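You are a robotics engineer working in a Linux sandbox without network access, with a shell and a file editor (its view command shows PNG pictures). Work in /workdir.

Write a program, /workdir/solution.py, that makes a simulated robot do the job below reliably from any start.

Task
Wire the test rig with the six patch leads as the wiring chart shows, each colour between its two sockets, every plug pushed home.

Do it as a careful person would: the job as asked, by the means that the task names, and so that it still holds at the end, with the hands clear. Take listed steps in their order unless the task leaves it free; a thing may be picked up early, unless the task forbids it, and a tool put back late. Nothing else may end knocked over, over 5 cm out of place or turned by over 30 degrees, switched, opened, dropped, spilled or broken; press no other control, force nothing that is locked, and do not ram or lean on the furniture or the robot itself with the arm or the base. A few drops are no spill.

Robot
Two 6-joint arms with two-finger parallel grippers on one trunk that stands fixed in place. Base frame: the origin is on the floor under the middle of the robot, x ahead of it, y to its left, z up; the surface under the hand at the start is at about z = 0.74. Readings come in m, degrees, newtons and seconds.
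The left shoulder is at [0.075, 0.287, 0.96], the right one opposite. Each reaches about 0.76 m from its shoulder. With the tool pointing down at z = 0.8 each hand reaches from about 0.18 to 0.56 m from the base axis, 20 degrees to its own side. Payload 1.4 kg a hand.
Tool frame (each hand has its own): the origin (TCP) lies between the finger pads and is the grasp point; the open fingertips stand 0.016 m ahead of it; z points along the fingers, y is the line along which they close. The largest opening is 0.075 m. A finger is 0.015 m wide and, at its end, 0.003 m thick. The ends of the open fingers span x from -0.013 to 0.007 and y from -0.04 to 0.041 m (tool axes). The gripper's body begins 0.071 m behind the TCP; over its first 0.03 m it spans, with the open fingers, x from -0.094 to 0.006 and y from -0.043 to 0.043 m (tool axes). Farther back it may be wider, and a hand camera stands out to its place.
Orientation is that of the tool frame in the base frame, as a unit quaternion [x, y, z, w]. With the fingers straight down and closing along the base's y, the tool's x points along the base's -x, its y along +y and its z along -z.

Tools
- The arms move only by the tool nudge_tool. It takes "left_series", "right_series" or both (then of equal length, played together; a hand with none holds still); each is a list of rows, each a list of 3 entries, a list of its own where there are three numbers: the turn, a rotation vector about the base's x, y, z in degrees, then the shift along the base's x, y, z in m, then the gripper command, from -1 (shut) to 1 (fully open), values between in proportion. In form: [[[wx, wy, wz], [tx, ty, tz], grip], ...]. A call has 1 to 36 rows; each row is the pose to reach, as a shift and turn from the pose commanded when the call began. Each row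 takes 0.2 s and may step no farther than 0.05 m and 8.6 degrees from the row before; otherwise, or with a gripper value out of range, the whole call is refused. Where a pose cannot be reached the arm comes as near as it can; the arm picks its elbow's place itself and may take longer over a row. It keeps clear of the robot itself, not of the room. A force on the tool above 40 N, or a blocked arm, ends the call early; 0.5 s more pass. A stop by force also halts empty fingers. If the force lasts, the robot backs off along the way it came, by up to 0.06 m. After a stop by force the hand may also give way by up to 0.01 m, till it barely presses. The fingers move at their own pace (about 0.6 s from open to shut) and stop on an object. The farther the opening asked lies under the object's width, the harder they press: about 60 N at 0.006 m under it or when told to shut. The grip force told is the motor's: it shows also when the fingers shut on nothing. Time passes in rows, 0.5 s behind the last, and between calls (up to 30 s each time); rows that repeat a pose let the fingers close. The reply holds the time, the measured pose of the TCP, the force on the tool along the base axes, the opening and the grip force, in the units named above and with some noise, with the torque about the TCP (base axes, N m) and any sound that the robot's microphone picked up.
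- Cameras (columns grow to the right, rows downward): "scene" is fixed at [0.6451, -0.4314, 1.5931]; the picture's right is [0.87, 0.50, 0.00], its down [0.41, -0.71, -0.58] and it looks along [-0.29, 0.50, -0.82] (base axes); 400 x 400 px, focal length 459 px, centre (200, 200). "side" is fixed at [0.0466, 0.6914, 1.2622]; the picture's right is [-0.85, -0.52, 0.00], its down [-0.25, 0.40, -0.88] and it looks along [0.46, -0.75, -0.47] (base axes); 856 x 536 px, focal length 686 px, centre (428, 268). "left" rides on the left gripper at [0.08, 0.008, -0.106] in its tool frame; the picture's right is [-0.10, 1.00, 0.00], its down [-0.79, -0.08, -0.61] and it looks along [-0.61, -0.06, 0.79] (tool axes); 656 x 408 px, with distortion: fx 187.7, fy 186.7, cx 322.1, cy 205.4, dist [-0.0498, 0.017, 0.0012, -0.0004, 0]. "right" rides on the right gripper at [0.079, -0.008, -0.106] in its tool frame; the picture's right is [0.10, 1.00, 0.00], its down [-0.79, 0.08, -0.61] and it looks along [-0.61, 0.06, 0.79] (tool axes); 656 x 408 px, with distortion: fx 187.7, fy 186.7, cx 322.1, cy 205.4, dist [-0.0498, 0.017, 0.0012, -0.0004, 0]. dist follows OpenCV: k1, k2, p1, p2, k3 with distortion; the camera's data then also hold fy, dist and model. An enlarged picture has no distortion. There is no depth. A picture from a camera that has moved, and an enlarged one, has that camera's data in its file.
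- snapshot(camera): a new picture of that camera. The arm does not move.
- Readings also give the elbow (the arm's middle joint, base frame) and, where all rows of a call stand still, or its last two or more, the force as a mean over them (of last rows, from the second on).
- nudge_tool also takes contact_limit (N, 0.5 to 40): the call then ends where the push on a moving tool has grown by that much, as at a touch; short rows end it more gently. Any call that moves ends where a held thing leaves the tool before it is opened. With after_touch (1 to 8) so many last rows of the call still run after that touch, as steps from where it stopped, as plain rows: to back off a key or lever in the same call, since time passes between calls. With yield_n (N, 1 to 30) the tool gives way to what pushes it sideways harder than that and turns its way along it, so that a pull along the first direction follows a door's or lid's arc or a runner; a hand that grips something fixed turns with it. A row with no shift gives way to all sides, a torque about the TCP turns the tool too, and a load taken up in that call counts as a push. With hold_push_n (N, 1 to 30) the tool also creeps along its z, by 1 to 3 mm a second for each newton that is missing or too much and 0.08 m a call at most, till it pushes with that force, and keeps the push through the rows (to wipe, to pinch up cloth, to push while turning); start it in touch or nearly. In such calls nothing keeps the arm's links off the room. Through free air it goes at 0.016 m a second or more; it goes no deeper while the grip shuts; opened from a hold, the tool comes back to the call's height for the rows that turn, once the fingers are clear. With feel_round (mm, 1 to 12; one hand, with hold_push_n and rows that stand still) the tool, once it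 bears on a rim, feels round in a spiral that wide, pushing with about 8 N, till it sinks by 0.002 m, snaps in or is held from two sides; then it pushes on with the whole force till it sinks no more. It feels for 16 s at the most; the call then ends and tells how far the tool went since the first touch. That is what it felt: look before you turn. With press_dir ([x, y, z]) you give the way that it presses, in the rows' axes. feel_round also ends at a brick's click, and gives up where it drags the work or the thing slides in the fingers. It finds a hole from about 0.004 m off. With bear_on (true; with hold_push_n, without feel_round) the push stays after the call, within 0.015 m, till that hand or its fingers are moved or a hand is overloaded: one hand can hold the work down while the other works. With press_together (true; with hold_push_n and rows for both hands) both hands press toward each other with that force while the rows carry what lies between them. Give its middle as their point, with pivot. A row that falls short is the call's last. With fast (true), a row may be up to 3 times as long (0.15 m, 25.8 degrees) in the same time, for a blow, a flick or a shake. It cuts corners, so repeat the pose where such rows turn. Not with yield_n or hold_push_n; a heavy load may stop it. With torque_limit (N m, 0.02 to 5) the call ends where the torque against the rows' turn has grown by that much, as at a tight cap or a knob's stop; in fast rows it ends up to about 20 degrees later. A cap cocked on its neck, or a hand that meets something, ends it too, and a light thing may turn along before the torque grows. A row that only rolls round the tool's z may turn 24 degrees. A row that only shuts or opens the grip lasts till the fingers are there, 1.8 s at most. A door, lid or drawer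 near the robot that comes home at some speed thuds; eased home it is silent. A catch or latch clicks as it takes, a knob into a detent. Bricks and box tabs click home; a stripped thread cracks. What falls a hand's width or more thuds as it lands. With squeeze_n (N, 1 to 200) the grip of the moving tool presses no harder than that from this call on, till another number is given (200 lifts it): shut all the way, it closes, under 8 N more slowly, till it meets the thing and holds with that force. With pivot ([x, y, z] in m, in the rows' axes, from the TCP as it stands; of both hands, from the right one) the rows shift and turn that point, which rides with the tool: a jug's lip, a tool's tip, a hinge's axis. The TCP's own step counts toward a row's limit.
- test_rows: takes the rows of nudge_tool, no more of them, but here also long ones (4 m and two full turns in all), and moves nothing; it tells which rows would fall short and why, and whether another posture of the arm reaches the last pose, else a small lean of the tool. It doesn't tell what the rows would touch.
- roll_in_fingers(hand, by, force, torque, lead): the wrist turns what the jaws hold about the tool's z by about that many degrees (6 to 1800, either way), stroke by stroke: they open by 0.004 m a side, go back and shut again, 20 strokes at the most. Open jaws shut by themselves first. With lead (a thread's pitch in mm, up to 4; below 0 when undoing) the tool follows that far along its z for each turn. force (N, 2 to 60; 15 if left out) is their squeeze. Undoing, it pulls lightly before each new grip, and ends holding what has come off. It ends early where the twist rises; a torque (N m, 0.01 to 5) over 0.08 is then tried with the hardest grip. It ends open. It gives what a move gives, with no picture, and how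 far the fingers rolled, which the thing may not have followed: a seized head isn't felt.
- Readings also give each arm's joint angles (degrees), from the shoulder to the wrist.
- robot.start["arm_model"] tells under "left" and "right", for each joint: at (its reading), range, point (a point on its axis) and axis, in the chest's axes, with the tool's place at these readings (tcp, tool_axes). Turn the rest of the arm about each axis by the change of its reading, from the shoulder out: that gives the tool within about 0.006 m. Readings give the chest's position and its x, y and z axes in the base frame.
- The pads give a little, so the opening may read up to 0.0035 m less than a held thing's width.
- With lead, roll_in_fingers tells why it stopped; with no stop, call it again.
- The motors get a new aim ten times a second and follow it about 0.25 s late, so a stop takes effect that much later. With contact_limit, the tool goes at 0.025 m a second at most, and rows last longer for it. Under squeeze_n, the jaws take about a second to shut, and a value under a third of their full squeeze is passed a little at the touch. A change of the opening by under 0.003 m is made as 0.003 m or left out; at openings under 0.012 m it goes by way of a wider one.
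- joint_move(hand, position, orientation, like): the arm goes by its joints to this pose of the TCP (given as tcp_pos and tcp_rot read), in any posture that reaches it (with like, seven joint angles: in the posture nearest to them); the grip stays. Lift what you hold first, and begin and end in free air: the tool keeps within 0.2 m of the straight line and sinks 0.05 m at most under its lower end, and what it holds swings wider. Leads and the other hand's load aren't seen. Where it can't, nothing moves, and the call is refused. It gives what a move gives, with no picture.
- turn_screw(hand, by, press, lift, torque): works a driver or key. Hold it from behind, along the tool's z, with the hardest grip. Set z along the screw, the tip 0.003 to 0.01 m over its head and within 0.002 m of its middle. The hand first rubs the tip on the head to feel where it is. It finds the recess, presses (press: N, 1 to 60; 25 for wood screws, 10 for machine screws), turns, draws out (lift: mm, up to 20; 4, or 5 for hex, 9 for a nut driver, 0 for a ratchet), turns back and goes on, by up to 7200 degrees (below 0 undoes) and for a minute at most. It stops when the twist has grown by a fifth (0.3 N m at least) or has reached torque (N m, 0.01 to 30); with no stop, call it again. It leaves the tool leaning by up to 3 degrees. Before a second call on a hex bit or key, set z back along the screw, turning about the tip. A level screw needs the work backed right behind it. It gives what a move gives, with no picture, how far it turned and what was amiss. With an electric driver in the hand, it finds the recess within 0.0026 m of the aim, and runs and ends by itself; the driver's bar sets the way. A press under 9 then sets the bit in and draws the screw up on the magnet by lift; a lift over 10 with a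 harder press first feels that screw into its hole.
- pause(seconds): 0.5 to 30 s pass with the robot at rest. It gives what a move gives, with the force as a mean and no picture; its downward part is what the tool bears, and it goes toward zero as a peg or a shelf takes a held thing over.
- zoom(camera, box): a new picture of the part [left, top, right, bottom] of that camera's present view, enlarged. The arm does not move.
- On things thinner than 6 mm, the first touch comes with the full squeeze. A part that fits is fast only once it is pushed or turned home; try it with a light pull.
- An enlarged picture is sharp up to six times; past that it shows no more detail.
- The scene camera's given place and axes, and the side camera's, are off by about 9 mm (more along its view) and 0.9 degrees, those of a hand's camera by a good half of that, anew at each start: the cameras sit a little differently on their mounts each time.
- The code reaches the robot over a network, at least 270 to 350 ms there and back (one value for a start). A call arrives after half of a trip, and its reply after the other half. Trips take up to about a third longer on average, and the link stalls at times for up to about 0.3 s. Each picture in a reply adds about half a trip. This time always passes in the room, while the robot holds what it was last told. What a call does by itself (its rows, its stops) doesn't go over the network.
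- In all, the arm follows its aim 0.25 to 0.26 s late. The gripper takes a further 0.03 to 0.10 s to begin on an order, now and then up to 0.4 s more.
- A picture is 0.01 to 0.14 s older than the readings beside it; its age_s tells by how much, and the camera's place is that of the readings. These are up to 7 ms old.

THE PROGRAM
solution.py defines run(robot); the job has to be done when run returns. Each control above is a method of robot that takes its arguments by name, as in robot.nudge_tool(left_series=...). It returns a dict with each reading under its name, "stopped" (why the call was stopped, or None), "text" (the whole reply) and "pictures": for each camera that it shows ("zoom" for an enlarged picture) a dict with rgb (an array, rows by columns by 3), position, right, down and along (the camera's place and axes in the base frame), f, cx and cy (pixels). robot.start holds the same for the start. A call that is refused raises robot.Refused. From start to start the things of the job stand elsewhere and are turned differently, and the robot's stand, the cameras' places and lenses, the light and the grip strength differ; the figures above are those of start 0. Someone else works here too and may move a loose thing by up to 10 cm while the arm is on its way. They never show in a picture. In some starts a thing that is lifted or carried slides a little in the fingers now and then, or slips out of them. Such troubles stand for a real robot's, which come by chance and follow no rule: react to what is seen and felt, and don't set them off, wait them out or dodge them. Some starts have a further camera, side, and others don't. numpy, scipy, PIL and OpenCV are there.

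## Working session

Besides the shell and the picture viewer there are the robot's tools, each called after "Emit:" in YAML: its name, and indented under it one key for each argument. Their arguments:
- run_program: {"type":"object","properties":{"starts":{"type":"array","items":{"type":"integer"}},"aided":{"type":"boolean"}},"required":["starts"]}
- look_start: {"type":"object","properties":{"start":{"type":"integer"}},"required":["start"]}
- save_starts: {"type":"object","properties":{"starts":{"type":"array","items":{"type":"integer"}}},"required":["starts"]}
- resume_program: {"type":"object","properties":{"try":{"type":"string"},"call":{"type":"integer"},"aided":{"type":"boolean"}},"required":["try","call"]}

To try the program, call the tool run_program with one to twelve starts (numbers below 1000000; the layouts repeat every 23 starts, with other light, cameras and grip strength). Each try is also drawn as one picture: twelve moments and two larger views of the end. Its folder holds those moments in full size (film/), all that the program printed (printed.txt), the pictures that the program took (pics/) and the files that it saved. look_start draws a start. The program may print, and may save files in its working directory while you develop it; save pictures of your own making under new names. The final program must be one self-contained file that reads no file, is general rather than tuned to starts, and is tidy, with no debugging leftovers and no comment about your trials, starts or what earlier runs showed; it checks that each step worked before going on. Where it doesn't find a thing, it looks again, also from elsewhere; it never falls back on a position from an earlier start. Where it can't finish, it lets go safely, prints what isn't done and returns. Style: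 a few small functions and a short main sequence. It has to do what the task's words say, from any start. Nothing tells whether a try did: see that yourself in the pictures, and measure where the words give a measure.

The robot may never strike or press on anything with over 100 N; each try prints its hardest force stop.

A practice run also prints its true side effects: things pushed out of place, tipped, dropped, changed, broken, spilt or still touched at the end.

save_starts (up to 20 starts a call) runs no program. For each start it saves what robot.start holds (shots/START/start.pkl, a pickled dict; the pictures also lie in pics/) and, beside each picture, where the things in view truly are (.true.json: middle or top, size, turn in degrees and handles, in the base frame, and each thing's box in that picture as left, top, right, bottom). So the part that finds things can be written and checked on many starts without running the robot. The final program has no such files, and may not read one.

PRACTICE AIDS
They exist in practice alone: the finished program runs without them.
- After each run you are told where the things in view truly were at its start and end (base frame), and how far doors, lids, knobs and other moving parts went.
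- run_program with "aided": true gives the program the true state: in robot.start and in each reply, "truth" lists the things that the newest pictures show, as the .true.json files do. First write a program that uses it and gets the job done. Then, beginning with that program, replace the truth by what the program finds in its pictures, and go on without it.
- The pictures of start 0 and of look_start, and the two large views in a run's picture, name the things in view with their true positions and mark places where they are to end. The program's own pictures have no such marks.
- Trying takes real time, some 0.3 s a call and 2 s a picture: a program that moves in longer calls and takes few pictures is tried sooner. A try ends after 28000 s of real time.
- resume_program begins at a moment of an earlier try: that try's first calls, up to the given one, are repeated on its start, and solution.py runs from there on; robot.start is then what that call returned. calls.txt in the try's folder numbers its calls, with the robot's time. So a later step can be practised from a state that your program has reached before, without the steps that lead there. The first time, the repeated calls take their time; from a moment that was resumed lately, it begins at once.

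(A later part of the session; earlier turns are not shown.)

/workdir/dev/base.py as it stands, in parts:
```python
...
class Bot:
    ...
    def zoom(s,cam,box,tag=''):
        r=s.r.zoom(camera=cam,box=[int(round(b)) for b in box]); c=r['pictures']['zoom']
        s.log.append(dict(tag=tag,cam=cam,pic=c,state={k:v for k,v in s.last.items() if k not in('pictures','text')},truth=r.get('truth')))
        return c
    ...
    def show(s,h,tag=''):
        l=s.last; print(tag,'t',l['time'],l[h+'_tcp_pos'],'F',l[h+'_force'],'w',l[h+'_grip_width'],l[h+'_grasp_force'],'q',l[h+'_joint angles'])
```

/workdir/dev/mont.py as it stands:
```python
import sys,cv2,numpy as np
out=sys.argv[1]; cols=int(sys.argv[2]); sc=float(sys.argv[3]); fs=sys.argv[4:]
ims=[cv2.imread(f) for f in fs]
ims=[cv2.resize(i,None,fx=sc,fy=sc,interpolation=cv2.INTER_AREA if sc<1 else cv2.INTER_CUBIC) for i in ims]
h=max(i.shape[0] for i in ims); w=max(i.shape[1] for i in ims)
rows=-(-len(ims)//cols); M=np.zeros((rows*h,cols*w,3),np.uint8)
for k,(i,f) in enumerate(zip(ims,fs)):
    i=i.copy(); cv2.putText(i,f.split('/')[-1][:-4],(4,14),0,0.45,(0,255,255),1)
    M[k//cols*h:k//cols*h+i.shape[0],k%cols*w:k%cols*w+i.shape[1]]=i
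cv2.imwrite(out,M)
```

```bash
cd /workdir; cat $(ls -td runs/*/ | head -1)out.txt | sed -E 's/\[ *(-?[0-9.]+)[^]]*\]/\1/'
```

```text
big     2.7 0. [-0.22 -0.93 -0.56  0.9   0.39 -0.28] [ 1.3 -0.1  8.3] [0.0, -0.5, 2.0] 
wait    4.1 0. [-0.11 -0.87 -0.54  0.94  0.41 -0.27] [0.6 0.5 7.7] [-0.3, -0.2, 1.6] 
wait    6.0 0. [-0.1  -0.87 -0.49  0.89  0.4  -0.27] [0.5 0.5 7.5] [0.5, 0.3, 1.8] 
wait    9.9 0. [-0.08 -0.89 -0.38  0.81  0.39 -0.25] [0.2 0.5 7.2] [0.2, -0.1, 1.6] 
s1     11.0 0.3 [-0.33 -0.83 -0.43  0.49  0.16 -0.4 ] [ 2.6 -1.1  7.5] [1.1, -0.2, 2.0] 
s1     12.1 0.6 [-0.21 -0.64 -0.68  0.19 -0.15 -0.33] [4.7 0.1 8.1] [1.2, -0.2, 0.8] 
s1     13.2 0.9 [-0.27 -0.83 -0.38 -0.27 -0.27 -0.27] [ 5.5 -0.3  8.5] [0.2, -0.2, 1.3] 
s1     14.3 1.2 [-0.18 -0.93 -0.24 -0.35 -0.48 -0.4 ] [ 5.2 -0.4  8.5] [0.5, -0.1, 2.0] 
s1     15.4 1.5 [-0.29 -0.86 -0.19 -0.49 -0.39 -0.42] [ 5.7 -0.7  7.8] [0.0, -1.0, 1.0] 
s1     16.5 1.8 [-0.29 -0.78 -0.15 -0.49 -0.33 -0.19] [ 5.3 -0.5  6.9] [-2.4, -2.0, 1.6] 
s1     17.6 2.1 [-0.24 -0.86  0.13 -0.75 -0.5  -0.38] [ 5.  -0.9  6.4] [0.6, 0.1, 0.7] 
wait   19.5 2.1 [-0.22 -0.87  0.2  -0.81 -0.5  -0.36] [ 4.8 -0.9  6.2] [0.2, -0.6, 1.6] 
s-1    20.6 1.8 [-0.18 -0.56  0.42 -0.24 -0.02 -0.12] [ 0.2 -1.5  2. ] [-0.5, 0.4, -0.2] 
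s-1    21.7 1.5 [ 0.08 -0.26  0.61  0.1   0.16  0.1 ] [-3.7 -0.9 -1.6] [-4.3, -2.0, -0.3] 
s-1    22.9 1.2 [0.25 0.05 0.08 0.33 0.13 0.2 ] [-2.7  1.1 -1.2] [2.8, 1.8, -0.6] 
s-1    24.1 0.9 [0.23 0.34 0.36 0.37 0.22 0.2 ] [-4.8  0.  -4.9] [2.7, 3.2, -0.7] 
s-1    25.1 0.6 [0.29 0.62 0.64 0.32 0.19 0.37] [-6.8 -0.5 -8.4] [-0.1, 0.2, -1.1] 
s-1    26.4 0.3 [0.32 0.8  0.6  0.29 0.19 0.33] [-6.8 -0.2 -9.6] [-2.5, 0.3, -1.7] 
s-1    27.5 0. [0.26 0.69 0.75 0.22 0.24 0.44] [-6.9 -0.5 -9.6] [0.3, 0.6, -2.8] 
wait   29.3 0. [0.26 0.7  0.72 0.25 0.24 0.44] [-6.8 -0.5 -9.5] [-0.2, 0.6, -1.6] 
s-1    30.4 -0.3 [0.24 0.7  0.91 0.3  0.22 0.36] [ -7.8  -1.3 -10.8] [-0.8, 0.3, -2.6] 
s-1    31.5 -0.6 [0.29 0.93 0.53 0.7  0.27 0.37] [ -7.6  -0.5 -11.2] [-0.8, -0.2, -1.7] 
s-1    32.6 -0.9 [ 0.26  0.28  1.13 -0.49  0.37  0.35] [-5.7  0.6 -7.9] [-1.9, -0.7, -2.5] 
s-1    33.8 -1.2 [0.38 0.54 1.02 0.05 0.17 0.52] [ -7.4   0.3 -10.2] [-0.6, 0.4, -3.3] 
s-1    35.0 -1.5 [0.28 0.6  0.88 0.22 0.25 0.47] [ -7.   -0.  -10.2] [-0.7, 0.8, -1.3] 
s-1    36.0 -1.8 [0.22 0.67 0.97 0.23 0.39 0.37] [ -7.4  -0.4 -11.5] [-0.9, 0.2, -1.5] 
s-1    37.1 -2.1 [0.24 0.59 0.89 0.38 0.28 0.35] [ -7.2  -0.5 -10.8] [1.7, 0.9, -1.5] 
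wait   39.0 -2.1 [0.26 0.53 0.9  0.34 0.19 0.45] [ -7.   -0.4 -10.3] [0.3, 1.0, -1.4] 
s1     40.1 -1.8 [ 0.05  0.21  0.64 -0.09  0.1   0.05] [-3.3 -0.9 -5.3] [1.7, 1.3, 0.5] 
s1     41.2 -1.5 [-0.2  -0.06  0.27 -0.21 -0.14 -0.28] [ 0.3 -2.3 -0.7] [0.4, -0.8, 1.0] 
s1     42.3 -1.2 [-0.37 -0.36 -0.05 -0.34 -0.21 -0.47] [ 3.3 -2.6  3.7] [-0.7, -0.8, 0.9] 
s1     43.4 -0.9 [-0.37 -0.75 -0.04 -0.8  -0.27 -0.61] [ 5.3 -1.8  7.4] [0.6, 0.0, 1.4] 
s1     44.5 -0.6 [-0.23 -0.64 -0.2  -0.65 -0.49 -0.43] [ 5.4 -1.   7.3] [-0.4, 0.3, 0.9] 
s1     45.6 -0.3 [-0.26 -0.64 -0.07 -0.82 -0.32 -0.17] [ 5.2 -0.6  6.7] [-3.8, -1.9, 0.8] 
s1     46.7 0. [-0.43 -0.57 -0.4  -0.66 -0.31 -0.49] [ 6.9 -1.3  7.7] [2.5, -0.1, 1.7] 
wait   48.6 0. [-0.29 -0.6  -0.29 -0.62 -0.31 -0.46] [ 5.8 -0.7  7.2] [0.7, -0.3, 1.7] 
m1     50.1 3. [-0.38 -0.68 -0.28 -0.75 -0.25 -0.43] [7.2 0.2 6.8] [2.3, 0.3, 1.4] 
wait   52.0 3. [-0.34 -0.59 -0.35 -0.62 -0.32 -0.4 ] [6.9 0.1 6.4] [0.6, -0.5, 0.4] 
m-1    53.6 0. [0.14 0.71 0.66 0.38 0.76 0.25] [-7.2 -0.2 -9.6] [-2.2, -0.4, -2.5] 
wait   55.5 0. [0.12 0.7  0.59 0.43 0.77 0.22] [-6.9 -0.2 -9.2] [-0.9, 0.3, -2.2] 
m-1    57.0 -3. [0.29 0.89 0.56 0.5  0.3  0.27] [ -6.1   0.7 -11.7] [0.8, 0.9, -1.0] 
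wait   58.8 -3. [0.23 0.88 0.54 0.49 0.44 0.26] [ -5.9   0.7 -11.5] [0.4, 0.6, -1.9] 
m1     60.3 0. [-0.54 -1.03  0.29 -1.28  0.01 -0.67] [ 6.1 -1.8  8.1] [-2.9, -1.5, 0.2] 
wait   62.2 0. [-0.39 -0.91  0.18 -0.84 -0.16 -0.51] [ 4.7 -1.7  7.1] [0.6, -1.4, 1.1] 
```

```bash
cd /workdir; cat > dev/p1.py <<'EOF'
import itertools

import cv2
import numpy as np
from scipy.optimize import least_squares
from scipy.spatial.transform import Rotation

X, Y, Z = np.eye(3)
SIDE = {"left": 1, "right": -1}
OTHER = {"left": "right", "right": "left"}

# The arms: link lengths, the TCP as seen from the wrist, joint ranges and the joints' dead bands.
UPPER_ARM, FOREARM, WRIST, ELBOW_BEND = 0.264, 0.2523, 0.074, 13.77
TOOL = np.array([0.044, 0.0, 0.1663])
JOINT_MIN = np.array([-148, -88, 25, -88, -88, -118])
JOINT_MAX = np.array([148, 118, 175, 88, 88, 118])
DEAD_BAND = np.array([0.25, 0.75, 0.5, 0.5, 0.3, 0.35])
FULL_OPENING = 0.075

# The rig: its sockets in the plane of the box tops, x away from the robot and y to the left.
SOCKETS = {
    "supply +": (0.064, 0.178), "supply -": (0.064, 0.142), "monitor video": (0.064, 0.056),
    "speaker left": (0.064, -0.030), "speaker right": (0.064, -0.074),
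    "ammeter in": (0.0, 0.178), "ammeter out": (0.0, 0.142), "5 V": (0.0, 0.078), "0 V": (0.0, 0.039),
    "video": (0.0, 0.0), "right": (0.0, -0.039), "left": (0.0, -0.078),
}
SOCKET_POINTS = np.array([(x, y, 0.0) for x, y in SOCKETS.values()])
RIG_MIDDLE = np.array([0.032, 0.05, 0.0])
RIG_HEIGHT = 0.032
TABLE_GUESS = 0.74


# ---------------------------------------------------------------- geometry

def unit(v):
    return np.asarray(v, float) / np.linalg.norm(v)


def heading(degrees):
    return np.array([np.cos(np.radians(degrees)), np.sin(np.radians(degrees)), 0.0])


def turn(degrees):
    return Rotation.from_rotvec(degrees, degrees=True).as_matrix()


def turn_between(start, end):
    return Rotation.from_matrix(end @ start.T).as_rotvec(degrees=True)


def axes(x, z):
    return np.column_stack([x, np.cross(z, x), z])


def leaning(yaw, lean):
    """Tool axes with the camera's side toward yaw, the fingers tipped from straight down toward it by lean."""
    c, s = np.cos(np.radians(lean)), np.sin(np.radians(lean))
    return axes(c * heading(yaw) + s * Z, s * heading(yaw) - c * Z)


def arm_base(hand):
    return np.array([0.06, 0.3 * SIDE[hand], 0.96])


def inverse_kinematics(hand, place, rot):
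    wrist = place - rot @ TOOL - arm_base(hand)
    swing = np.arctan2(wrist[1], wrist[0])
    out, side = heading(np.degrees(swing)), heading(np.degrees(swing) + 90)
    pitch = np.arctan2(rot[:, 2] @ out, -rot[2, 2]) - np.pi / 2
    u, v = wrist @ out - 0.02 - WRIST * np.cos(pitch), wrist[2] - WRIST * np.sin(pitch)
    bend = np.arccos(np.clip((u * u + v * v - UPPER_ARM ** 2 - FOREARM ** 2) / (2 * UPPER_ARM * FOREARM), -1, 1))
    rise = np.arctan2(v, u) + np.arctan2(FOREARM * np.sin(bend), UPPER_ARM + FOREARM * np.cos(bend))
    unrolled = np.sin(pitch) * out - np.cos(pitch) * Z
    roll = np.arctan2(np.cross(unrolled, rot[:, 0]) @ rot[:, 2], unrolled @ rot[:, 0])
    angles = [swing, np.pi / 2 - rise, bend, rise - bend - pitch, np.arcsin(rot[:, 2] @ side), roll]
    return np.degrees(angles) + [0, 0, ELBOW_BEND, -ELBOW_BEND, 0, 0]


def forward_kinematics(hand, joints):
    swing, *pitches, tilt, roll = np.radians(joints - np.array([0, 0, ELBOW_BEND, -ELBOW_BEND, 0, 0]))
    out, side = heading(np.degrees(swing)), heading(np.degrees(swing) + 90)
    upper, fore, wrist = (np.sin(a) * out + np.cos(a) * Z for a in np.cumsum(pitches))
    z, unrolled = np.cos(tilt) * wrist + np.sin(tilt) * side, np.cross(side, wrist)
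    rot = axes(np.cos(roll) * unrolled + np.sin(roll) * np.cross(z, unrolled), z)
    return arm_base(hand) + 0.02 * out + UPPER_ARM * upper + FOREARM * fore + WRIST * wrist + rot @ TOOL, rot


def joint_margin(hand, place, rot):
    joints = inverse_kinematics(hand, place, rot)
    return min((joints - JOINT_MIN).min(), (JOINT_MAX - joints).min())


class View:
    """A picture with the place and axes of the camera that took it."""

    def __init__(self, picture, place=None, rot=None):
        self.picture, self.rgb, self.focal = picture, picture["rgb"], picture["f"]
        self.centre = np.array([picture["cx"], picture["cy"]]) - 0.5
        self.place = np.asarray(picture["position"]) if place is None else place
        self.rot = np.column_stack([picture["right"], picture["down"], picture["along"]]) if rot is None else rot

    def pixels(self, points):
        local = (points - self.place) @ self.rot
        return self.centre + self.focal * local[..., :2] / np.maximum(local[..., 2:], 1e-3)

    def sample(self, image, points):
        at = self.pixels(points).astype(np.float32)
        return cv2.remap(image, at[..., 0], at[..., 1], cv2.INTER_LINEAR)


def grid(middle, half_x, half_y, step, rot=np.eye(3)):
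    xs, ys = (np.arange(-round(h / step), round(h / step) + 1) * step for h in (half_x, half_y))
    return middle + xs[:, None, None] * rot[:, 0] + ys[None, :, None] * rot[:, 1]


# ---------------------------------------------------------------- finding the rig

def ring_match(view, points, step):
    """How much the picture looks like a socket's white ring at each point of a level grid."""
    radius = np.linalg.norm(grid(np.zeros(3), 0.009, 0.009, step), axis=2)
    ring = cv2.GaussianBlur(((radius > 0.0032) & (radius < 0.007)).astype(np.float32), (0, 0), 0.7)
    grey = view.sample(view.rgb, points).min(axis=2).astype(np.float32)
    return np.pad(cv2.matchTemplate(grey, ring, cv2.TM_CCOEFF_NORMED), len(ring) // 2)


def match_pattern(found):
    """Pairs (socket, found ring) of the largest set of rings that lies like the rig's sockets."""
    rings, sockets, best = found @ [1, 1j, 0], SOCKET_POINTS @ [1, 1j, 0], []
    for i, j in itertools.combinations(range(len(sockets)), 2):
        if abs(sockets[j] - sockets[i]) < 0.1:
            continue
        scale = (rings[None] - rings[:, None]) / (sockets[j] - sockets[i])
        for a, b in np.argwhere(abs(scale - 1) < 0.45):
            gaps = abs((rings[a] + scale[a, b] * (sockets - sockets[i]))[:, None] - rings)
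            pairs = [(k, gap.argmin()) for k, gap in enumerate(gaps) if gap.min() < 0.007]
            best = max(best, pairs, key=len)
    return best


def resect(view, points, pixels):
    """The view moved to where it shows the points at these pixels."""
    def moved(change):
        return View(view.picture, view.place + change[:3], turn(change[3:] * 100) @ view.rot)
    return moved(least_squares(lambda change: (moved(change).pixels(points) - pixels).ravel(), np.zeros(6),
                               loss="soft_l1", f_scale=0.1).x)


def ring_middle(view, near, rot=np.eye(3)):
    """The exact middle of the socket's ring near this point, and how well it matches."""
    step = 0.00025
    points = grid(near, 0.013, 0.013, step, rot)
    match = ring_match(view, points, step)
    i, j = np.clip(np.unravel_index(match.argmax(), match.shape), 1, len(match) - 2)
    shift = [0.5 * (a - c) / min(a + c - 2 * b, -1e-6) for a, b, c in (match[i - 1:i + 2, j], match[i, j - 1:j + 2])]
    return points[i, j] + step * rot[:, :2] @ shift, match[i, j]


def view_in_rig(view, near):
    """The view with its place and axes in the rig's own frame, or None if too few sockets show."""
    points = grid(near, 0.2, 0.32, 0.001)
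    match = ring_match(view, points, 0.001)
    found = points[(match == cv2.dilate(match, np.ones((11, 11)))) & (match > 0.6)]
    pairs = match_pattern(found)
    if len(pairs) < 8:
        return None
    sockets, rings = SOCKET_POINTS[[k for k, _ in pairs]], found[[k for _, k in pairs]]
    inside = View(view.picture, view.place - rings.mean(axis=0) + sockets.mean(axis=0), view.rot)
    inside = resect(inside, sockets, view.pixels(rings))
    middles, matches = map(np.array, zip(*(ring_middle(inside, socket) for socket in sockets)))
    clear = matches > max(matches) - 0.03
    if clear.sum() < 6 or np.ptp(sockets[clear, 0]) == 0:
        return None
    return resect(inside, sockets[clear], inside.pixels(middles[clear]))


# ---------------------------------------------------------------- the robot

class Arm:
    """One arm: what was last commanded, and the errors of its joints and of its camera's mount."""

    def __init__(self, name, start):
        self.name, self.lens = name, start["pictures"][name]
        self.read(start)
        self.command, self.opening = self.reading, self.width
        place, rot = forward_kinematics(name, self.reading)
        camera = View(self.lens)
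        self.mount = rot.T @ (camera.place - place), rot.T @ camera.rot
        self.errors = np.zeros(12)

    def read(self, reply):
        rot = Rotation.from_quat(reply[self.name + "_tcp_rot"]).as_matrix()
        self.reading = inverse_kinematics(self.name, np.array(reply[self.name + "_tcp_pos"]), rot)
        self.width = reply[self.name + "_grip_width"]

    def pose(self):
        return forward_kinematics(self.name, self.reading + self.errors[:6])

    def joints_for(self, place, rot):
        return inverse_kinematics(self.name, place, rot) - self.errors[:6]

    def joints_of(self, picture):
        camera = View(picture)
        rot = camera.rot @ self.mount[1].T
        return inverse_kinematics(self.name, camera.place - rot @ self.mount[0], rot)

    def camera(self, joints, errors):
        place, rot = forward_kinematics(self.name, joints + errors[:6])
        return place + rot @ (self.mount[0] + errors[6:9] / 1000), rot @ turn(errors[9:]) @ self.mount[1]

    def row(self, joints, opening):
        (start, start_rot), (place, rot) = (forward_kinematics(self.name, q) for q in (self.command, joints))
        return [turn_between(start_rot, rot).tolist(), (place - start).tolist(), 2 * opening / FULL_OPENING - 1]

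    def beyond(self, joints, start):
        """The command that overcomes the joints' friction on the way from start to these angles."""
        return joints + np.clip(3 * (joints - start), -DEAD_BAND, DEAD_BAND)


class Bench:
    """The robot at the bench: moves, pictures, and the rig's place."""

    def __init__(self, robot):
        self.robot = robot
        self.arms = {name: Arm(name, robot.start) for name in SIDE}
        self.sightings, self.rig = [], None

    def play(self, paths, **options):
        """Runs the arms through lists of joint commands of equal length."""
        count = len(next(iter(paths.values())))
        for first in range(0, count, 36):
            parts = {self.arms[name]: path[first:first + 36] for name, path in paths.items()}
            series = {arm.name + "_series": [arm.row(q, arm.opening) for q in part] for arm, part in parts.items()}
            self.reply = self.robot.nudge_tool(**series, **options)
            for arm in self.arms.values():
                arm.read(self.reply)
            for arm, part in parts.items():
                arm.command = arm.reading if self.reply["stopped"] else part[-1]
            if self.reply["stopped"]:
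                print("stopped:", self.reply["stopped"])
                return False
        return True

    def move(self, straight=False, step=0.035, **goals):
        """Takes the named hands to their poses, in a straight line or by their joints."""
        for count in itertools.count(1):
            paths = {name: self.path(self.arms[name], *goal, count, straight) for name, goal in goals.items()}
            if all(self.gentle(self.arms[name], path, step) for name, path in paths.items()):
                return self.play(paths)

    @staticmethod
    def path(arm, place, rot, count, straight):
        parts = np.arange(1, count + 1) / count
        start, start_rot = arm.pose()
        if straight:
            twist = turn_between(start_rot, rot)
            way = [arm.joints_for(start + t * (place - start), turn(t * twist) @ start_rot) for t in parts]
        else:
            way = [arm.reading + t * (arm.joints_for(place, rot) - arm.reading) for t in parts]
        lead, last_lead = arm.command - arm.reading, arm.beyond(way[-1], ([arm.reading] + way)[-2]) - way[-1]
        return [q + last_lead + (lead - last_lead) * max(0, 1 - 2 * t) for q, t in zip(way, parts)]

    @staticmethod
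    def gentle(arm, path, step):
        poses = [forward_kinematics(arm.name, q) for q in [arm.command] + path]
        return all(np.linalg.norm(b[0] - a[0]) <= step and np.linalg.norm(turn_between(a[1], b[1])) <= 8
                   for a, b in zip(poses, poses[1:]))

    def grip(self, name, opening, **options):
        arm = self.arms[name]
        arm.opening = opening
        self.play({name: [arm.command] * 2}, **options)
        return arm.width

    def look(self, name, point, half):
        """An enlarged picture from a hand's camera, reaching this far to each side of the point."""
        arm = self.arms[name]
        whole = View(arm.lens, *arm.camera(arm.reading, arm.errors))
        size = np.array(whole.rgb.shape[1::-1])
        reach = np.clip(whole.focal * half / max((point - whole.place) @ whole.rot[:, 2], 0.05), 34, size[1] / 2)
        middle = np.clip(whole.pixels(point), reach, size - reach)
        box = np.round([*(middle - reach), *(middle + reach)]).astype(int).tolist()
        picture = self.robot.zoom(camera=name, box=box)["pictures"]["zoom"]
        return View(picture, *arm.camera(arm.joints_of(picture), arm.errors))

    def from_rig(self, points):
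        return points @ turn(self.rig[3] * Z).T + self.rig[:3]

    def sight_rig(self, name, near, half):
        view = view_in_rig(self.look(name, near, half), near)
        if view is None:
            return False
        arm = self.arms[name]
        joints = arm.joints_of(view.picture)
        self.sightings.append((arm, joints, view.place, view.rot))
        if self.rig is None:
            place, rot = arm.camera(joints, arm.errors)
            yaw = turn_between(view.rot, rot)[2]
            self.rig = np.r_[place - rot @ view.rot.T @ view.place, yaw]
        return True

    def calibrate(self):
        """Fits the rig's place and both arms' errors to all sightings of the rig."""
        spread = np.tile([1.5] * 6 + [4.0] * 3 + [0.4] * 3, 2)

        def misfit(values):
            rig_rot, errors = turn(values[3] * Z), dict(zip(self.arms, values[4:].reshape(2, 12)))
            parts = [values[4:] / spread]
            for arm, joints, seen_place, seen_rot in self.sightings:
                place, rot = arm.camera(joints, errors[arm.name])
                ahead = place + 0.13 * rot[:, 2] - rig_rot @ (seen_place + 0.13 * seen_rot[:, 2]) - values[:3]
                parts += [ahead / 0.0007, turn_between(rig_rot @ seen_rot, rot) / 0.12]
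            return np.concatenate(parts)

        guess = np.concatenate([self.rig] + [arm.errors for arm in self.arms.values()])
        fit = least_squares(misfit, guess, loss="soft_l1", f_scale=2, x_scale="jac", max_nfev=12)
        self.rig = fit.x[:4]
        for arm, errors in zip(self.arms.values(), fit.x[4:].reshape(2, 12)):
            arm.errors = errors
        return fit.fun[24:].reshape(-1, 6).std(axis=0)


def parked(name):
    return np.array([0.3, 0.32 * SIDE[name], 0.98]), leaning(180, 0)


def looking_at(point, rot, distance):
    """The tool's pose that has the point in its camera's view, clear of the fingers."""
    return point - rot @ (np.array([0.08, 0.0, -0.106]) + distance * unit([-0.25, 0.0, 0.97])), rot


def survey_rig(bench):
    """Finds the rig, then looks at it from several sides with each hand to learn the arms' errors."""
    near = np.array([0.48, 0.03, TABLE_GUESS + RIG_HEIGHT])
    for name, side in SIDE.items():
        bench.grip(name, 0.0)
        bench.move(**{OTHER[name]: parked(OTHER[name])})
        for yaw, lean, distance in ((160, -20, 0.34), (190, -12, 0.26), (215, -30, 0.25), (170, -40, 0.27),
                                    (135, -15, 0.24), (110, -30, 0.28), (85, -12, 0.24), (75, -35, 0.25),
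                                    (120, -42, 0.23), (150, -25, 0.22)):
            pose = looking_at(near, leaning(180 + side * (yaw - 180), lean), distance)
            if joint_margin(name, *pose) > 4:
                bench.move(**{name: pose})
                if bench.sight_rig(name, near, 0.13 if bench.rig is not None else 0.22):
                    near = bench.from_rig(RIG_MIDDLE)
    return bench.calibrate()
EOF
cat > dev/dbg.py <<'EOF'


import pickle, time
LOG=open('log.txt','w')
def log(*a):
    print(*[np.round(x,4).tolist() if isinstance(x,(np.ndarray,np.floating)) else x for x in a],file=LOG,flush=True)
def fixed(robot,cam,point,half):
    v=View(robot.start['pictures'][cam]) if cam in robot.start['pictures'] else View(robot.snapshot(camera=cam)['pictures'][cam])
    size=np.array(v.rgb.shape[1::-1]); r=np.clip(v.focal*half/((point-v.place)@v.rot[:,2]),20,size[1]/2); m=np.clip(v.pixels(point),r,size-r)
    return robot.zoom(camera=cam,box=np.round([*(m-r),*(m+r)]).astype(int).tolist())
def state(b,name,tag=''):
    a=b.arms[name]; r=b.reply
    log(tag,r['time'],name,a.pose()[0],'F',r[name+'_force'],'T',r[name+'_ft_torque'],'w',a.width,r[name+'_grasp_force'],'cmd-q',(a.command-a.reading).round(2),r['stopped'] or '',[l for l in r['text'].split('\n') if not l.startswith(('left_','right_','chest','time','left joints','right joints'))] or '')
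def keep(b,fn='bench.pkl'):
    pickle.dump(dict(rig=b.rig,arms={n:(a.errors,a.mount,a.command,a.opening) for n,a in b.arms.items()},sight=[(s[0].name,)+s[1:] for s in b.sightings]),open(fn,'wb'))
def restore(robot,fn):
    d=pickle.load(open(fn,'rb'))
    for n in ('left','right','side','scene'):
        robot.start.setdefault('pictures',{})[n]=robot.snapshot(camera=n)['pictures'][n]
    robot.start.update({k:v for k,v in robot.pause(seconds=0.5).items() if k!='pictures'})
    b=Bench(robot); b.rig=d['rig']; b.reply=robot.start
    for n,a in b.arms.items(): a.errors,a.mount,a.command,a.opening=d['arms'][n]
    b.sightings=[(b.arms[s[0]],)+s[1:] for s in d['sight']]
    return b
EOF
cat > dev/e4.py <<'EOF'
def run(robot):
    b=Bench(robot); t=time.time()
    log('fit',survey_rig(b),len(b.sightings),'rig',b.rig,time.time()-t)
    for n,a in b.arms.items(): log(n,a.errors.round(2))
    b.move(right=parked('right'))
    keep(b)
EOF
cat > dev/mk.sh <<'EOF'
#!/bin/bash
cd /workdir; cat "$@" > solution.py; python3 -m py_compile solution.py
EOF
dev/mk.sh dev/p1.py dev/dbg.py dev/e4.py
```

```text
(no output)
```

Emit:
run_program:
  starts: [0]

```text
start 0: the program ran to its end; ended at 57 s after 37 calls; force stops 0; side effects: none; picture: runs/006_start0/film.png
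truly, at the start (base frame, m): red patch lead middle [0.254, -0.335, 0.742]; red plug middle [0.354, -0.288, 0.746], turned 124.0 degrees; red plug middle [0.335, -0.259, 0.746], turned 124.0 degrees; orange patch lead middle [0.279, 0.238, 0.742]; orange plug middle [0.39, 0.243, 0.746], turned 101.0 degrees; orange plug middle [0.383, 0.276, 0.746], turned 101.0 degrees; black patch lead middle [0.371, -0.047, 0.744]; black plug middle [0.353, 0.063, 0.746], turned -157.0 degrees; black plug middle [0.322, 0.049, 0.746], turned -157.0 degrees; yellow patch lead middle [0.298, -0.048, 0.742]; yellow plug middle [0.319, -0.157, 0.746], turned 20.0 degrees; yellow plug middle [0.351, -0.145, 0.746], turned 20.0 degrees; white patch lead middle [0.397, 0.208, 0.742]; white plug middle [0.501, 0.18, 0.746], turned 78.0 degrees; white plug middle [0.508, 0.214, 0.746], turned 78.0 degrees; blue patch lead middle [0.347, -0.213, 0.742]
truly, at the end (base frame, m): red patch lead middle [0.254, -0.335, 0.742]; red plug middle [0.354, -0.288, 0.746], turned 124.0 degrees; red plug middle [0.335, -0.259, 0.746], turned 124.0 degrees; orange patch lead middle [0.279, 0.238, 0.742]; orange plug middle [0.39, 0.243, 0.746], turned 101.0 degrees; orange plug middle [0.383, 0.276, 0.746], turned 101.0 degrees; black patch lead middle [0.371, -0.047, 0.744]; black plug middle [0.353, 0.063, 0.746], turned -157.0 degrees; black plug middle [0.322, 0.049, 0.746], turned -157.0 degrees; yellow patch lead middle [0.298, -0.048, 0.742]; yellow plug middle [0.319, -0.157, 0.746], turned 20.0 degrees; yellow plug middle [0.351, -0.145, 0.746], turned 20.0 degrees; white patch lead middle [0.397, 0.208, 0.742]; white plug middle [0.501, 0.18, 0.746], turned 78.0 degrees; white plug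 middle [0.508, 0.214, 0.746], turned 78.0 degrees; blue patch lead middle [0.347, -0.213, 0.742]
```

```bash
cd /workdir; D=$(ls -td runs/*/ | head -1); cat $D/log.txt; tail -2 $D/calls.txt; python3 dev/mont.py v/a.png 5 0.45 $D/pics/*zoom.png
```

```text
fit [0.6447, 1.0807, 0.7715, 0.876, 0.3278, 1.3929] 8 rig [0.4421, -0.0604, 0.78, -0.2617] 39.528433084487915
left [-0.68, -0.86, 0.89, 1.0, 1.66, -1.91, -2.43, -0.35, 3.77, -0.19, 0.07, -0.07]
right [0.04, 0.2, 0.18, 1.56, -0.88, -1.38, -3.62, -2.81, 2.74, 0.08, -0.34, -0.04]
36 52.7 s zoom
37 56.6 s nudge_tool
```

View /workdir/v/a.png

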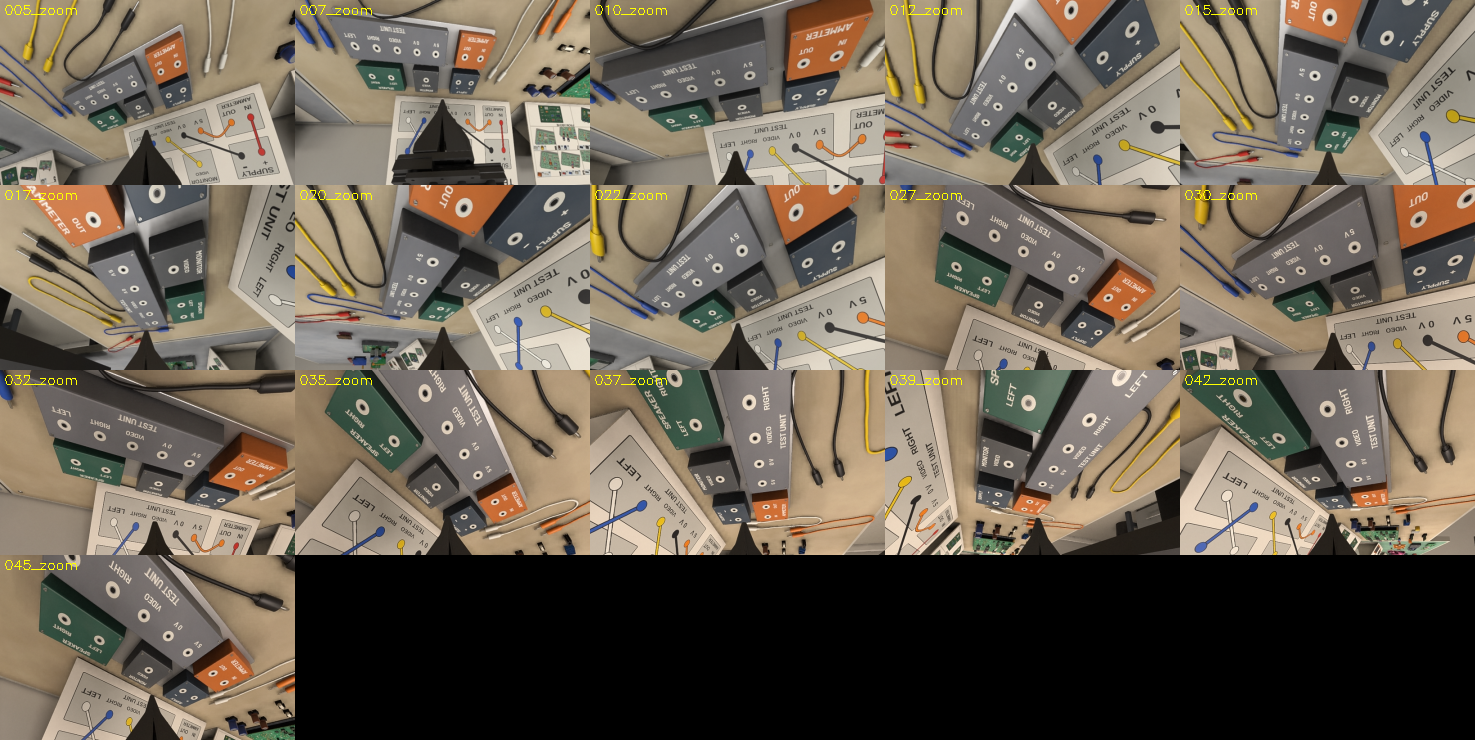

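```bash
cd /workdir; cat > dev/off.py <<'EOF'
import json,glob,sys,os,cv2,numpy as np,pickle
def load(f):
    p=json.load(open(f[:-4]+'.json')); p={k:(np.array(v) if isinstance(v,list) else v) for k,v in p.items()}; p['rgb']=np.ascontiguousarray(cv2.imread(f)[...,::-1]); return p
EOF
cat > dev/t1.py <<'EOF'
import sys;sys.path.insert(0,'dev')
from p1 import *; from off import *
near=np.array([.474,-.01,.775])
for f in sorted(glob.glob('runs/006_start0/pics/*zoom.png')):
    view=View(load(f))
    points = grid(near, 0.2, 0.32, 0.001)
    match = ring_match(view, points, 0.001)
    found = points[(match == cv2.dilate(match, np.ones((11, 11)))) & (match > 0.6)]
    pairs = match_pattern(found)
    s=''
    if len(pairs)>=5:
        sockets, rings = SOCKET_POINTS[[k for k, _ in pairs]], found[[k for _, k in pairs]]
        inside = View(view.picture, view.place - rings.mean(axis=0) + sockets.mean(axis=0), view.rot)
        inside = resect(inside, sockets, view.pixels(rings))
        middles, matches = map(np.array, zip(*(ring_middle(inside, socket) for socket in sockets)))
        px=inside.pixels(middles); v=resect(inside,sockets,px)
        s=str(matches.round(2))+str(np.linalg.norm(v.pixels(sockets)-px,axis=1).round(2))
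    print(f[-12:-9],len(found),len(pairs),s)
EOF
python3 dev/t1.py
```

```text
005 12 12 [0.93 0.93 0.93 0.91 0.9  0.94 0.94 0.91 0.91 0.91 0.91 0.91][0.02 0.05 0.02 0.01 0.02 0.04 0.03 0.02 0.01 0.01 0.02 0.02]
007 12 12 [0.92 0.92 0.93 0.92 0.92 0.94 0.94 0.9  0.9  0.91 0.91 0.91][0.03 0.03 0.03 0.06 0.03 0.03 0.03 0.02 0.02 0.01 0.01 0.03]
010 13 12 [0.95 0.94 0.95 0.92 0.92 0.96 0.96 0.92 0.92 0.93 0.92 0.92][0.01 0.04 0.02 0.05 0.   0.04 0.05 0.01 0.01 0.01 0.01 0.01]
012 11 11 [0.96 0.96 0.96 0.93 0.93 0.93 0.9  0.91 0.91 0.91 0.9 ][0.01 0.05 0.01 0.06 0.03 0.04 0.01 0.01 0.02 0.02 0.02]
015 10 10 [0.96 0.95 0.93 0.92 0.97 0.9  0.91 0.9  0.91 0.91][0.01 0.03 0.04 0.   0.03 0.01 0.01 0.01 0.02 0.02]
017 10 10 [0.8  0.95 0.93 0.92 0.97 0.91 0.9  0.91 0.91 0.91][1.23 0.11 0.05 0.03 0.21 0.03 0.02 0.05 0.02 0.06]
020 11 11 [0.96 0.96 0.95 0.9  0.88 0.97 0.92 0.91 0.91 0.91 0.91][0.04 0.03 0.01 0.03 0.02 0.06 0.05 0.05 0.03 0.02 0.03]
022 11 11 [0.96 0.96 0.96 0.93 0.92 0.97 0.92 0.92 0.92 0.92 0.92][0.06 0.04 0.03 0.01 0.03 0.06 0.03 0.01 0.02 0.03 0.04]
027 12 12 [0.96 0.96 0.96 0.96 0.96 0.96 0.96 0.91 0.91 0.91 0.91 0.91][0.02 0.02 0.05 0.07 0.02 0.02 0.04 0.01 0.01 0.01 0.02 0.07]
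030 12 12 [0.96 0.96 0.96 0.95 0.94 0.82 0.97 0.92 0.91 0.92 0.92 0.92][0.1  0.1  0.03 0.02 0.03 1.52 0.11 0.03 0.04 0.03 0.05 0.03]
032 12 12 [0.94 0.95 0.96 0.96 0.96 0.96 0.96 0.92 0.92 0.92 0.92 0.92][0.   0.02 0.05 0.05 0.02 0.04 0.04 0.01 0.04 0.02 0.03 0.05]
035 11 11 [0.95 0.95 0.96 0.96 0.97 0.95 0.95 0.9  0.9  0.88 0.89][0.02 0.03 0.07 0.02 0.02 0.07 0.03 0.02 0.03 0.02 0.07]
037 11 11 [0.94 0.95 0.96 0.96 0.86 0.94 0.94 0.9  0.9  0.89 0.89][0.05 0.02 0.02 0.18 0.76 0.03 0.03 0.07 0.04 0.03 0.14]
039 10 10 [0.93 0.94 0.96 0.95 0.92 0.93 0.9  0.89 0.89 0.9 ][0.01 0.02 0.   0.01 0.03 0.   0.04 0.05 0.   0.01]
042 12 11 [0.91 0.92 0.95 0.96 0.96 0.91 0.93 0.91 0.91 0.9  0.91][0.04 0.02 0.03 0.04 0.01 0.02 0.03 0.03 0.01 0.01 0.03]
045 11 11 [0.94 0.95 0.96 0.96 0.96 0.95 0.95 0.91 0.91 0.91 0.91][0.04 0.02 0.08 0.02 0.03 0.04 0.01 0.04 0.01 0.04 0.06]
```

```bash
cd /workdir; python3 - <<'EOF'
s=open('dev/p1.py').read()
s=s.replace("clear = matches > max(matches) - 0.03","clear = matches > 0.87")
s=s.replace("""((160, -20, 0.34), (190, -12, 0.26), (215, -30, 0.25), (170, -40, 0.27),
                                    (135, -15, 0.24), (110, -30, 0.28), (85, -12, 0.24), (75, -35, 0.25),
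                                    (120, -42, 0.23), (150, -25, 0.22))""","""((160, -20, 0.34), (190, -12, 0.25), (225, -25, 0.29), (170, -40, 0.28),
                                    (135, -8, 0.24), (110, -30, 0.32), (85, 10, 0.27), (75, -30, 0.27),
                                    (120, -42, 0.25), (150, -20, 0.24))""")
s=s.replace("parts = [values[4:] / spread]","parts = [values[4:] / spread, [(values[2] - TABLE_GUESS - RIG_HEIGHT) / 0.003]]").replace("fit.fun[24:]","fit.fun[25:]")
open('dev/p1.py','w').write(s)
EOF
cat >> dev/dbg.py <<'EOF'
def true_plugs(reply,colour):
    out=[]
    for t in reply.get('truth',[]):
        if t['name']==colour+' plug':
            u=heading(t['yaw']-90); out.append((np.array(t['centre'])+0.009*u,u))
    return out
def settle(b,name,place,rot,n=2):
    for _ in range(n): b.move(True,**{name:(place,rot)})
EOF
cat > dev/e5.py <<'EOF'
def run(robot):
    b=Bench(robot); t=time.time()
    log('fit',survey_rig(b),len(b.sightings),'rig',b.rig,time.time()-t)
    for n,a in b.arms.items(): log(n,a.errors.round(2))
    f,u=true_plugs(robot.start,'yellow')[0]
    R=leaning(110,0); P=f+u*0.009; P[2]=0.757
    b.grip('right',0.025)
    b.move(right=(f+0.05*Z,leaning(110,35))); b.look('right',f,0.03)
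    b.move(right=(P+0.04*Z,R)); b.look('right',f,0.04);state(b,'right','above')
    settle(b,'right',P+0.008*Z,R); state(b,'right',P)
    for dz in (0.004,0.0,-0.004,-0.008):
        b.move(True,right=(P+dz*Z,R)); state(b,'right',dz)
    b.look('right',f,0.03); fixed(robot,'side',f,0.04); fixed(robot,'scene',f,0.04)
    b.grip('right',0.0); state(b,'right','shut')
    b.move(True,right=(P+0.06*Z,R)); state(b,'right','lift')
    b.look('right',b.arms['right'].pose()[0],0.04); fixed(robot,'side',P+0.05*Z,0.15)
    keep(b)
    for z in (0.9,1.0,1.12):
        b.move(right=(np.array([0.33,-0.08,z]),leaning(110,0 if z<1 else -20))); state(b,'right','lift')
        fixed(robot,'side',np.array([0.33,-0.08,0.9]),0.25)
    for k in range(3):
        robot.pause(seconds=0.5); fixed(robot,'side',np.array([0.33,-0.08,0.9]),0.25)
    log(time.time()-t)
EOF
dev/mk.sh dev/p1.py dev/dbg.py dev/e5.py; cat > dev/last.sh <<'EOF'
#!/bin/bash
# last.sh N cols scale : log + montage of the last N zoom pictures of the newest run
cd /workdir; D=${D:-$(ls -td runs/*/ | head -1)}; echo $D; cat $D/log.txt; tail -1 $D/calls.txt; python3 dev/mont.py v/a.png $2 $3 $(ls $D/pics/*zoom.png | tail -$1)
EOF
chmod +x dev/last.sh
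```

```text
(no output)
```

Emit:
run_program:
  starts: [0]
  aided: true

```text
start 0: the program ran to its end; ended at 77 s after 58 calls; force stops 0; side effects: rig yellow a is still touched; picture: runs/007_start0/film.png
truly, at the start (base frame, m): red patch lead middle [0.254, -0.335, 0.742]; red plug middle [0.354, -0.288, 0.746], turned 124.0 degrees; red plug middle [0.335, -0.259, 0.746], turned 124.0 degrees; orange patch lead middle [0.279, 0.238, 0.742]; orange plug middle [0.39, 0.243, 0.746], turned 101.0 degrees; orange plug middle [0.383, 0.276, 0.746], turned 101.0 degrees; black patch lead middle [0.371, -0.047, 0.744]; black plug middle [0.353, 0.063, 0.746], turned -157.0 degrees; black plug middle [0.322, 0.049, 0.746], turned -157.0 degrees; yellow patch lead middle [0.298, -0.048, 0.742]; yellow plug middle [0.319, -0.157, 0.746], turned 20.0 degrees; yellow plug middle [0.351, -0.145, 0.746], turned 20.0 degrees; white patch lead middle [0.397, 0.208, 0.742]; white plug middle [0.501, 0.18, 0.746], turned 78.0 degrees; white plug middle [0.508, 0.214, 0.746], turned 78.0 degrees; blue patch lead middle [0.347, -0.213, 0.742]
truly, at the end (base frame, m): red patch lead middle [0.254, -0.335, 0.742]; red plug middle [0.354, -0.288, 0.746], turned 124.0 degrees; red plug middle [0.335, -0.259, 0.746], turned 124.0 degrees; orange patch lead middle [0.279, 0.238, 0.742]; orange plug middle [0.39, 0.243, 0.746], turned 101.0 degrees; orange plug middle [0.383, 0.276, 0.746], turned 101.0 degrees; black patch lead middle [0.371, -0.047, 0.744]; black plug middle [0.353, 0.063, 0.746], turned -157.0 degrees; black plug middle [0.322, 0.049, 0.746], turned -157.0 degrees; yellow patch lead middle [0.318, -0.04, 0.816];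 yellow plug middle [0.336, -0.076, 0.96], turned -20.0 degrees; yellow plug middle [0.359, -0.144, 0.746], turned -180.0 degrees; white patch lead middle [0.397, 0.208, 0.742]; white plug middle [0.501, 0.18, 0.746], turned 78.0 degrees; white plug middle [0.508, 0.214, 0.746], turned 78.0 degrees; blue patch lead middle [0.347, -0.213, 0.742]
```

```bash
cd /workdir; dev/last.sh 13 4 0.55
```

```text
runs/007_start0/
fit [1.2709, 1.5066, 1.08, 1.7098, 1.173, 0.8645] 12 rig [0.4431, -0.0616, 0.7801, -1.5398] 34.49003839492798
left [-0.59, 0.14, 0.2, 0.95, 1.49, -0.41, -5.42, 1.47, -0.15, 0.45, -0.16, -0.41]
right [-0.17, 0.07, 0.39, 1.27, -0.82, -0.38, -5.34, -2.47, 2.33, 0.59, -0.14, -0.08]
above 52.2 right [0.3248, -0.1742, 0.7967] F [4.1, -0.6, -0.7] T [0.01, 0.11, 0.12] w 0.025 0.0 cmd-q [0.35, -0.43, -0.11, 0.22, -0.44, 0.43]  
[0.3252, -0.1739, 0.757] 55.1 right [0.3234, -0.1746, 0.7644] F [-2.6, -0.8, 0.5] T [-0.01, -0.03, 0.01] w 0.025 0.0 cmd-q [0.27, 0.25, -0.87, 0.66, -0.24, 0.44]  
0.004 56.2 right [0.3271, -0.1735, 0.7607] F [-2.1, -0.8, 2.7] T [0.02, 0.05, 0.01] w 0.025 0.0 cmd-q [0.32, 0.71, -0.54, 0.08, -0.35, 0.4]  
0.0 57.3 right [0.3255, -0.1738, 0.7568] F [0.8, -0.4, 1.7] T [0.03, 0.07, 0.01] w 0.025 0.0 cmd-q [0.21, 0.7, 0.34, -0.37, -0.17, 0.5]  
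-0.004 58.4 right [0.3249, -0.1738, 0.7545] F [1.6, -0.9, 5.6] T [-0.08, 0.13, 0.08] w 0.025 0.2 cmd-q [0.08, 1.07, 0.39, -0.77, -0.16, 0.37]  
-0.008 59.4 right [0.3248, -0.1739, 0.7542] F [-0.9, -0.9, 9.0] T [-0.13, 0.16, 0.02] w 0.0252 0.2 cmd-q [0.16, 1.79, 0.35, -1.59, -0.41, 0.17]  
shut 62.5 right [0.3236, -0.1748, 0.7543] F [-2.2, -1.4, 9.7] T [-0.17, 0.05, 0.0] w 0.0023 60.4 cmd-q [0.28, 1.79, 0.34, -1.91, -0.45, 0.36]  
lift 64.0 right [0.324, -0.1747, 0.817] F [0.5, 0.3, -2.6] T [0.09, -0.07, 0.03] w 0.0023 60.1 cmd-q [0.28, -0.54, -0.79, 0.51, -0.19, 0.31]  
lift 66.8 right [0.329, -0.0813, 0.9021] F [-2.4, -3.0, -0.2] T [0.05, -0.06, 0.11] w 0.0023 59.8 cmd-q [0.42, 0.65, -0.57, 0.13, -0.17, 0.5]  
lift 68.9 right [0.3303, -0.0806, 0.9868] F [1.8, -1.0, -0.3] T [0.07, 0.02, 0.05] w 0.0023 60.1 cmd-q [1.41, 1.63, -4.58, 4.41, -2.32, 1.65]  ['right hand out of reach, approached as far as the arm can: row 3 (row 3: joint 4 at its end (1 is at the shoulder); short by 0.011 m and 2.0 degrees)']
lift 70.6 right [0.3311, -0.0801, 0.9889] F [-1.9, -3.3, -2.4] T [0.05, 0.02, 0.03] w 0.0023 60.1 cmd-q [1.33, 20.96, -64.4, 45.06, -2.12, 1.68]  ['right hand out of reach, approached as far as the arm can: row 1 (row 1: joint 4 at its end (1 is at the shoulder); short by 0.032 m and 1.0 degrees)']
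75.52433204650879
58 76.7 s zoom
```

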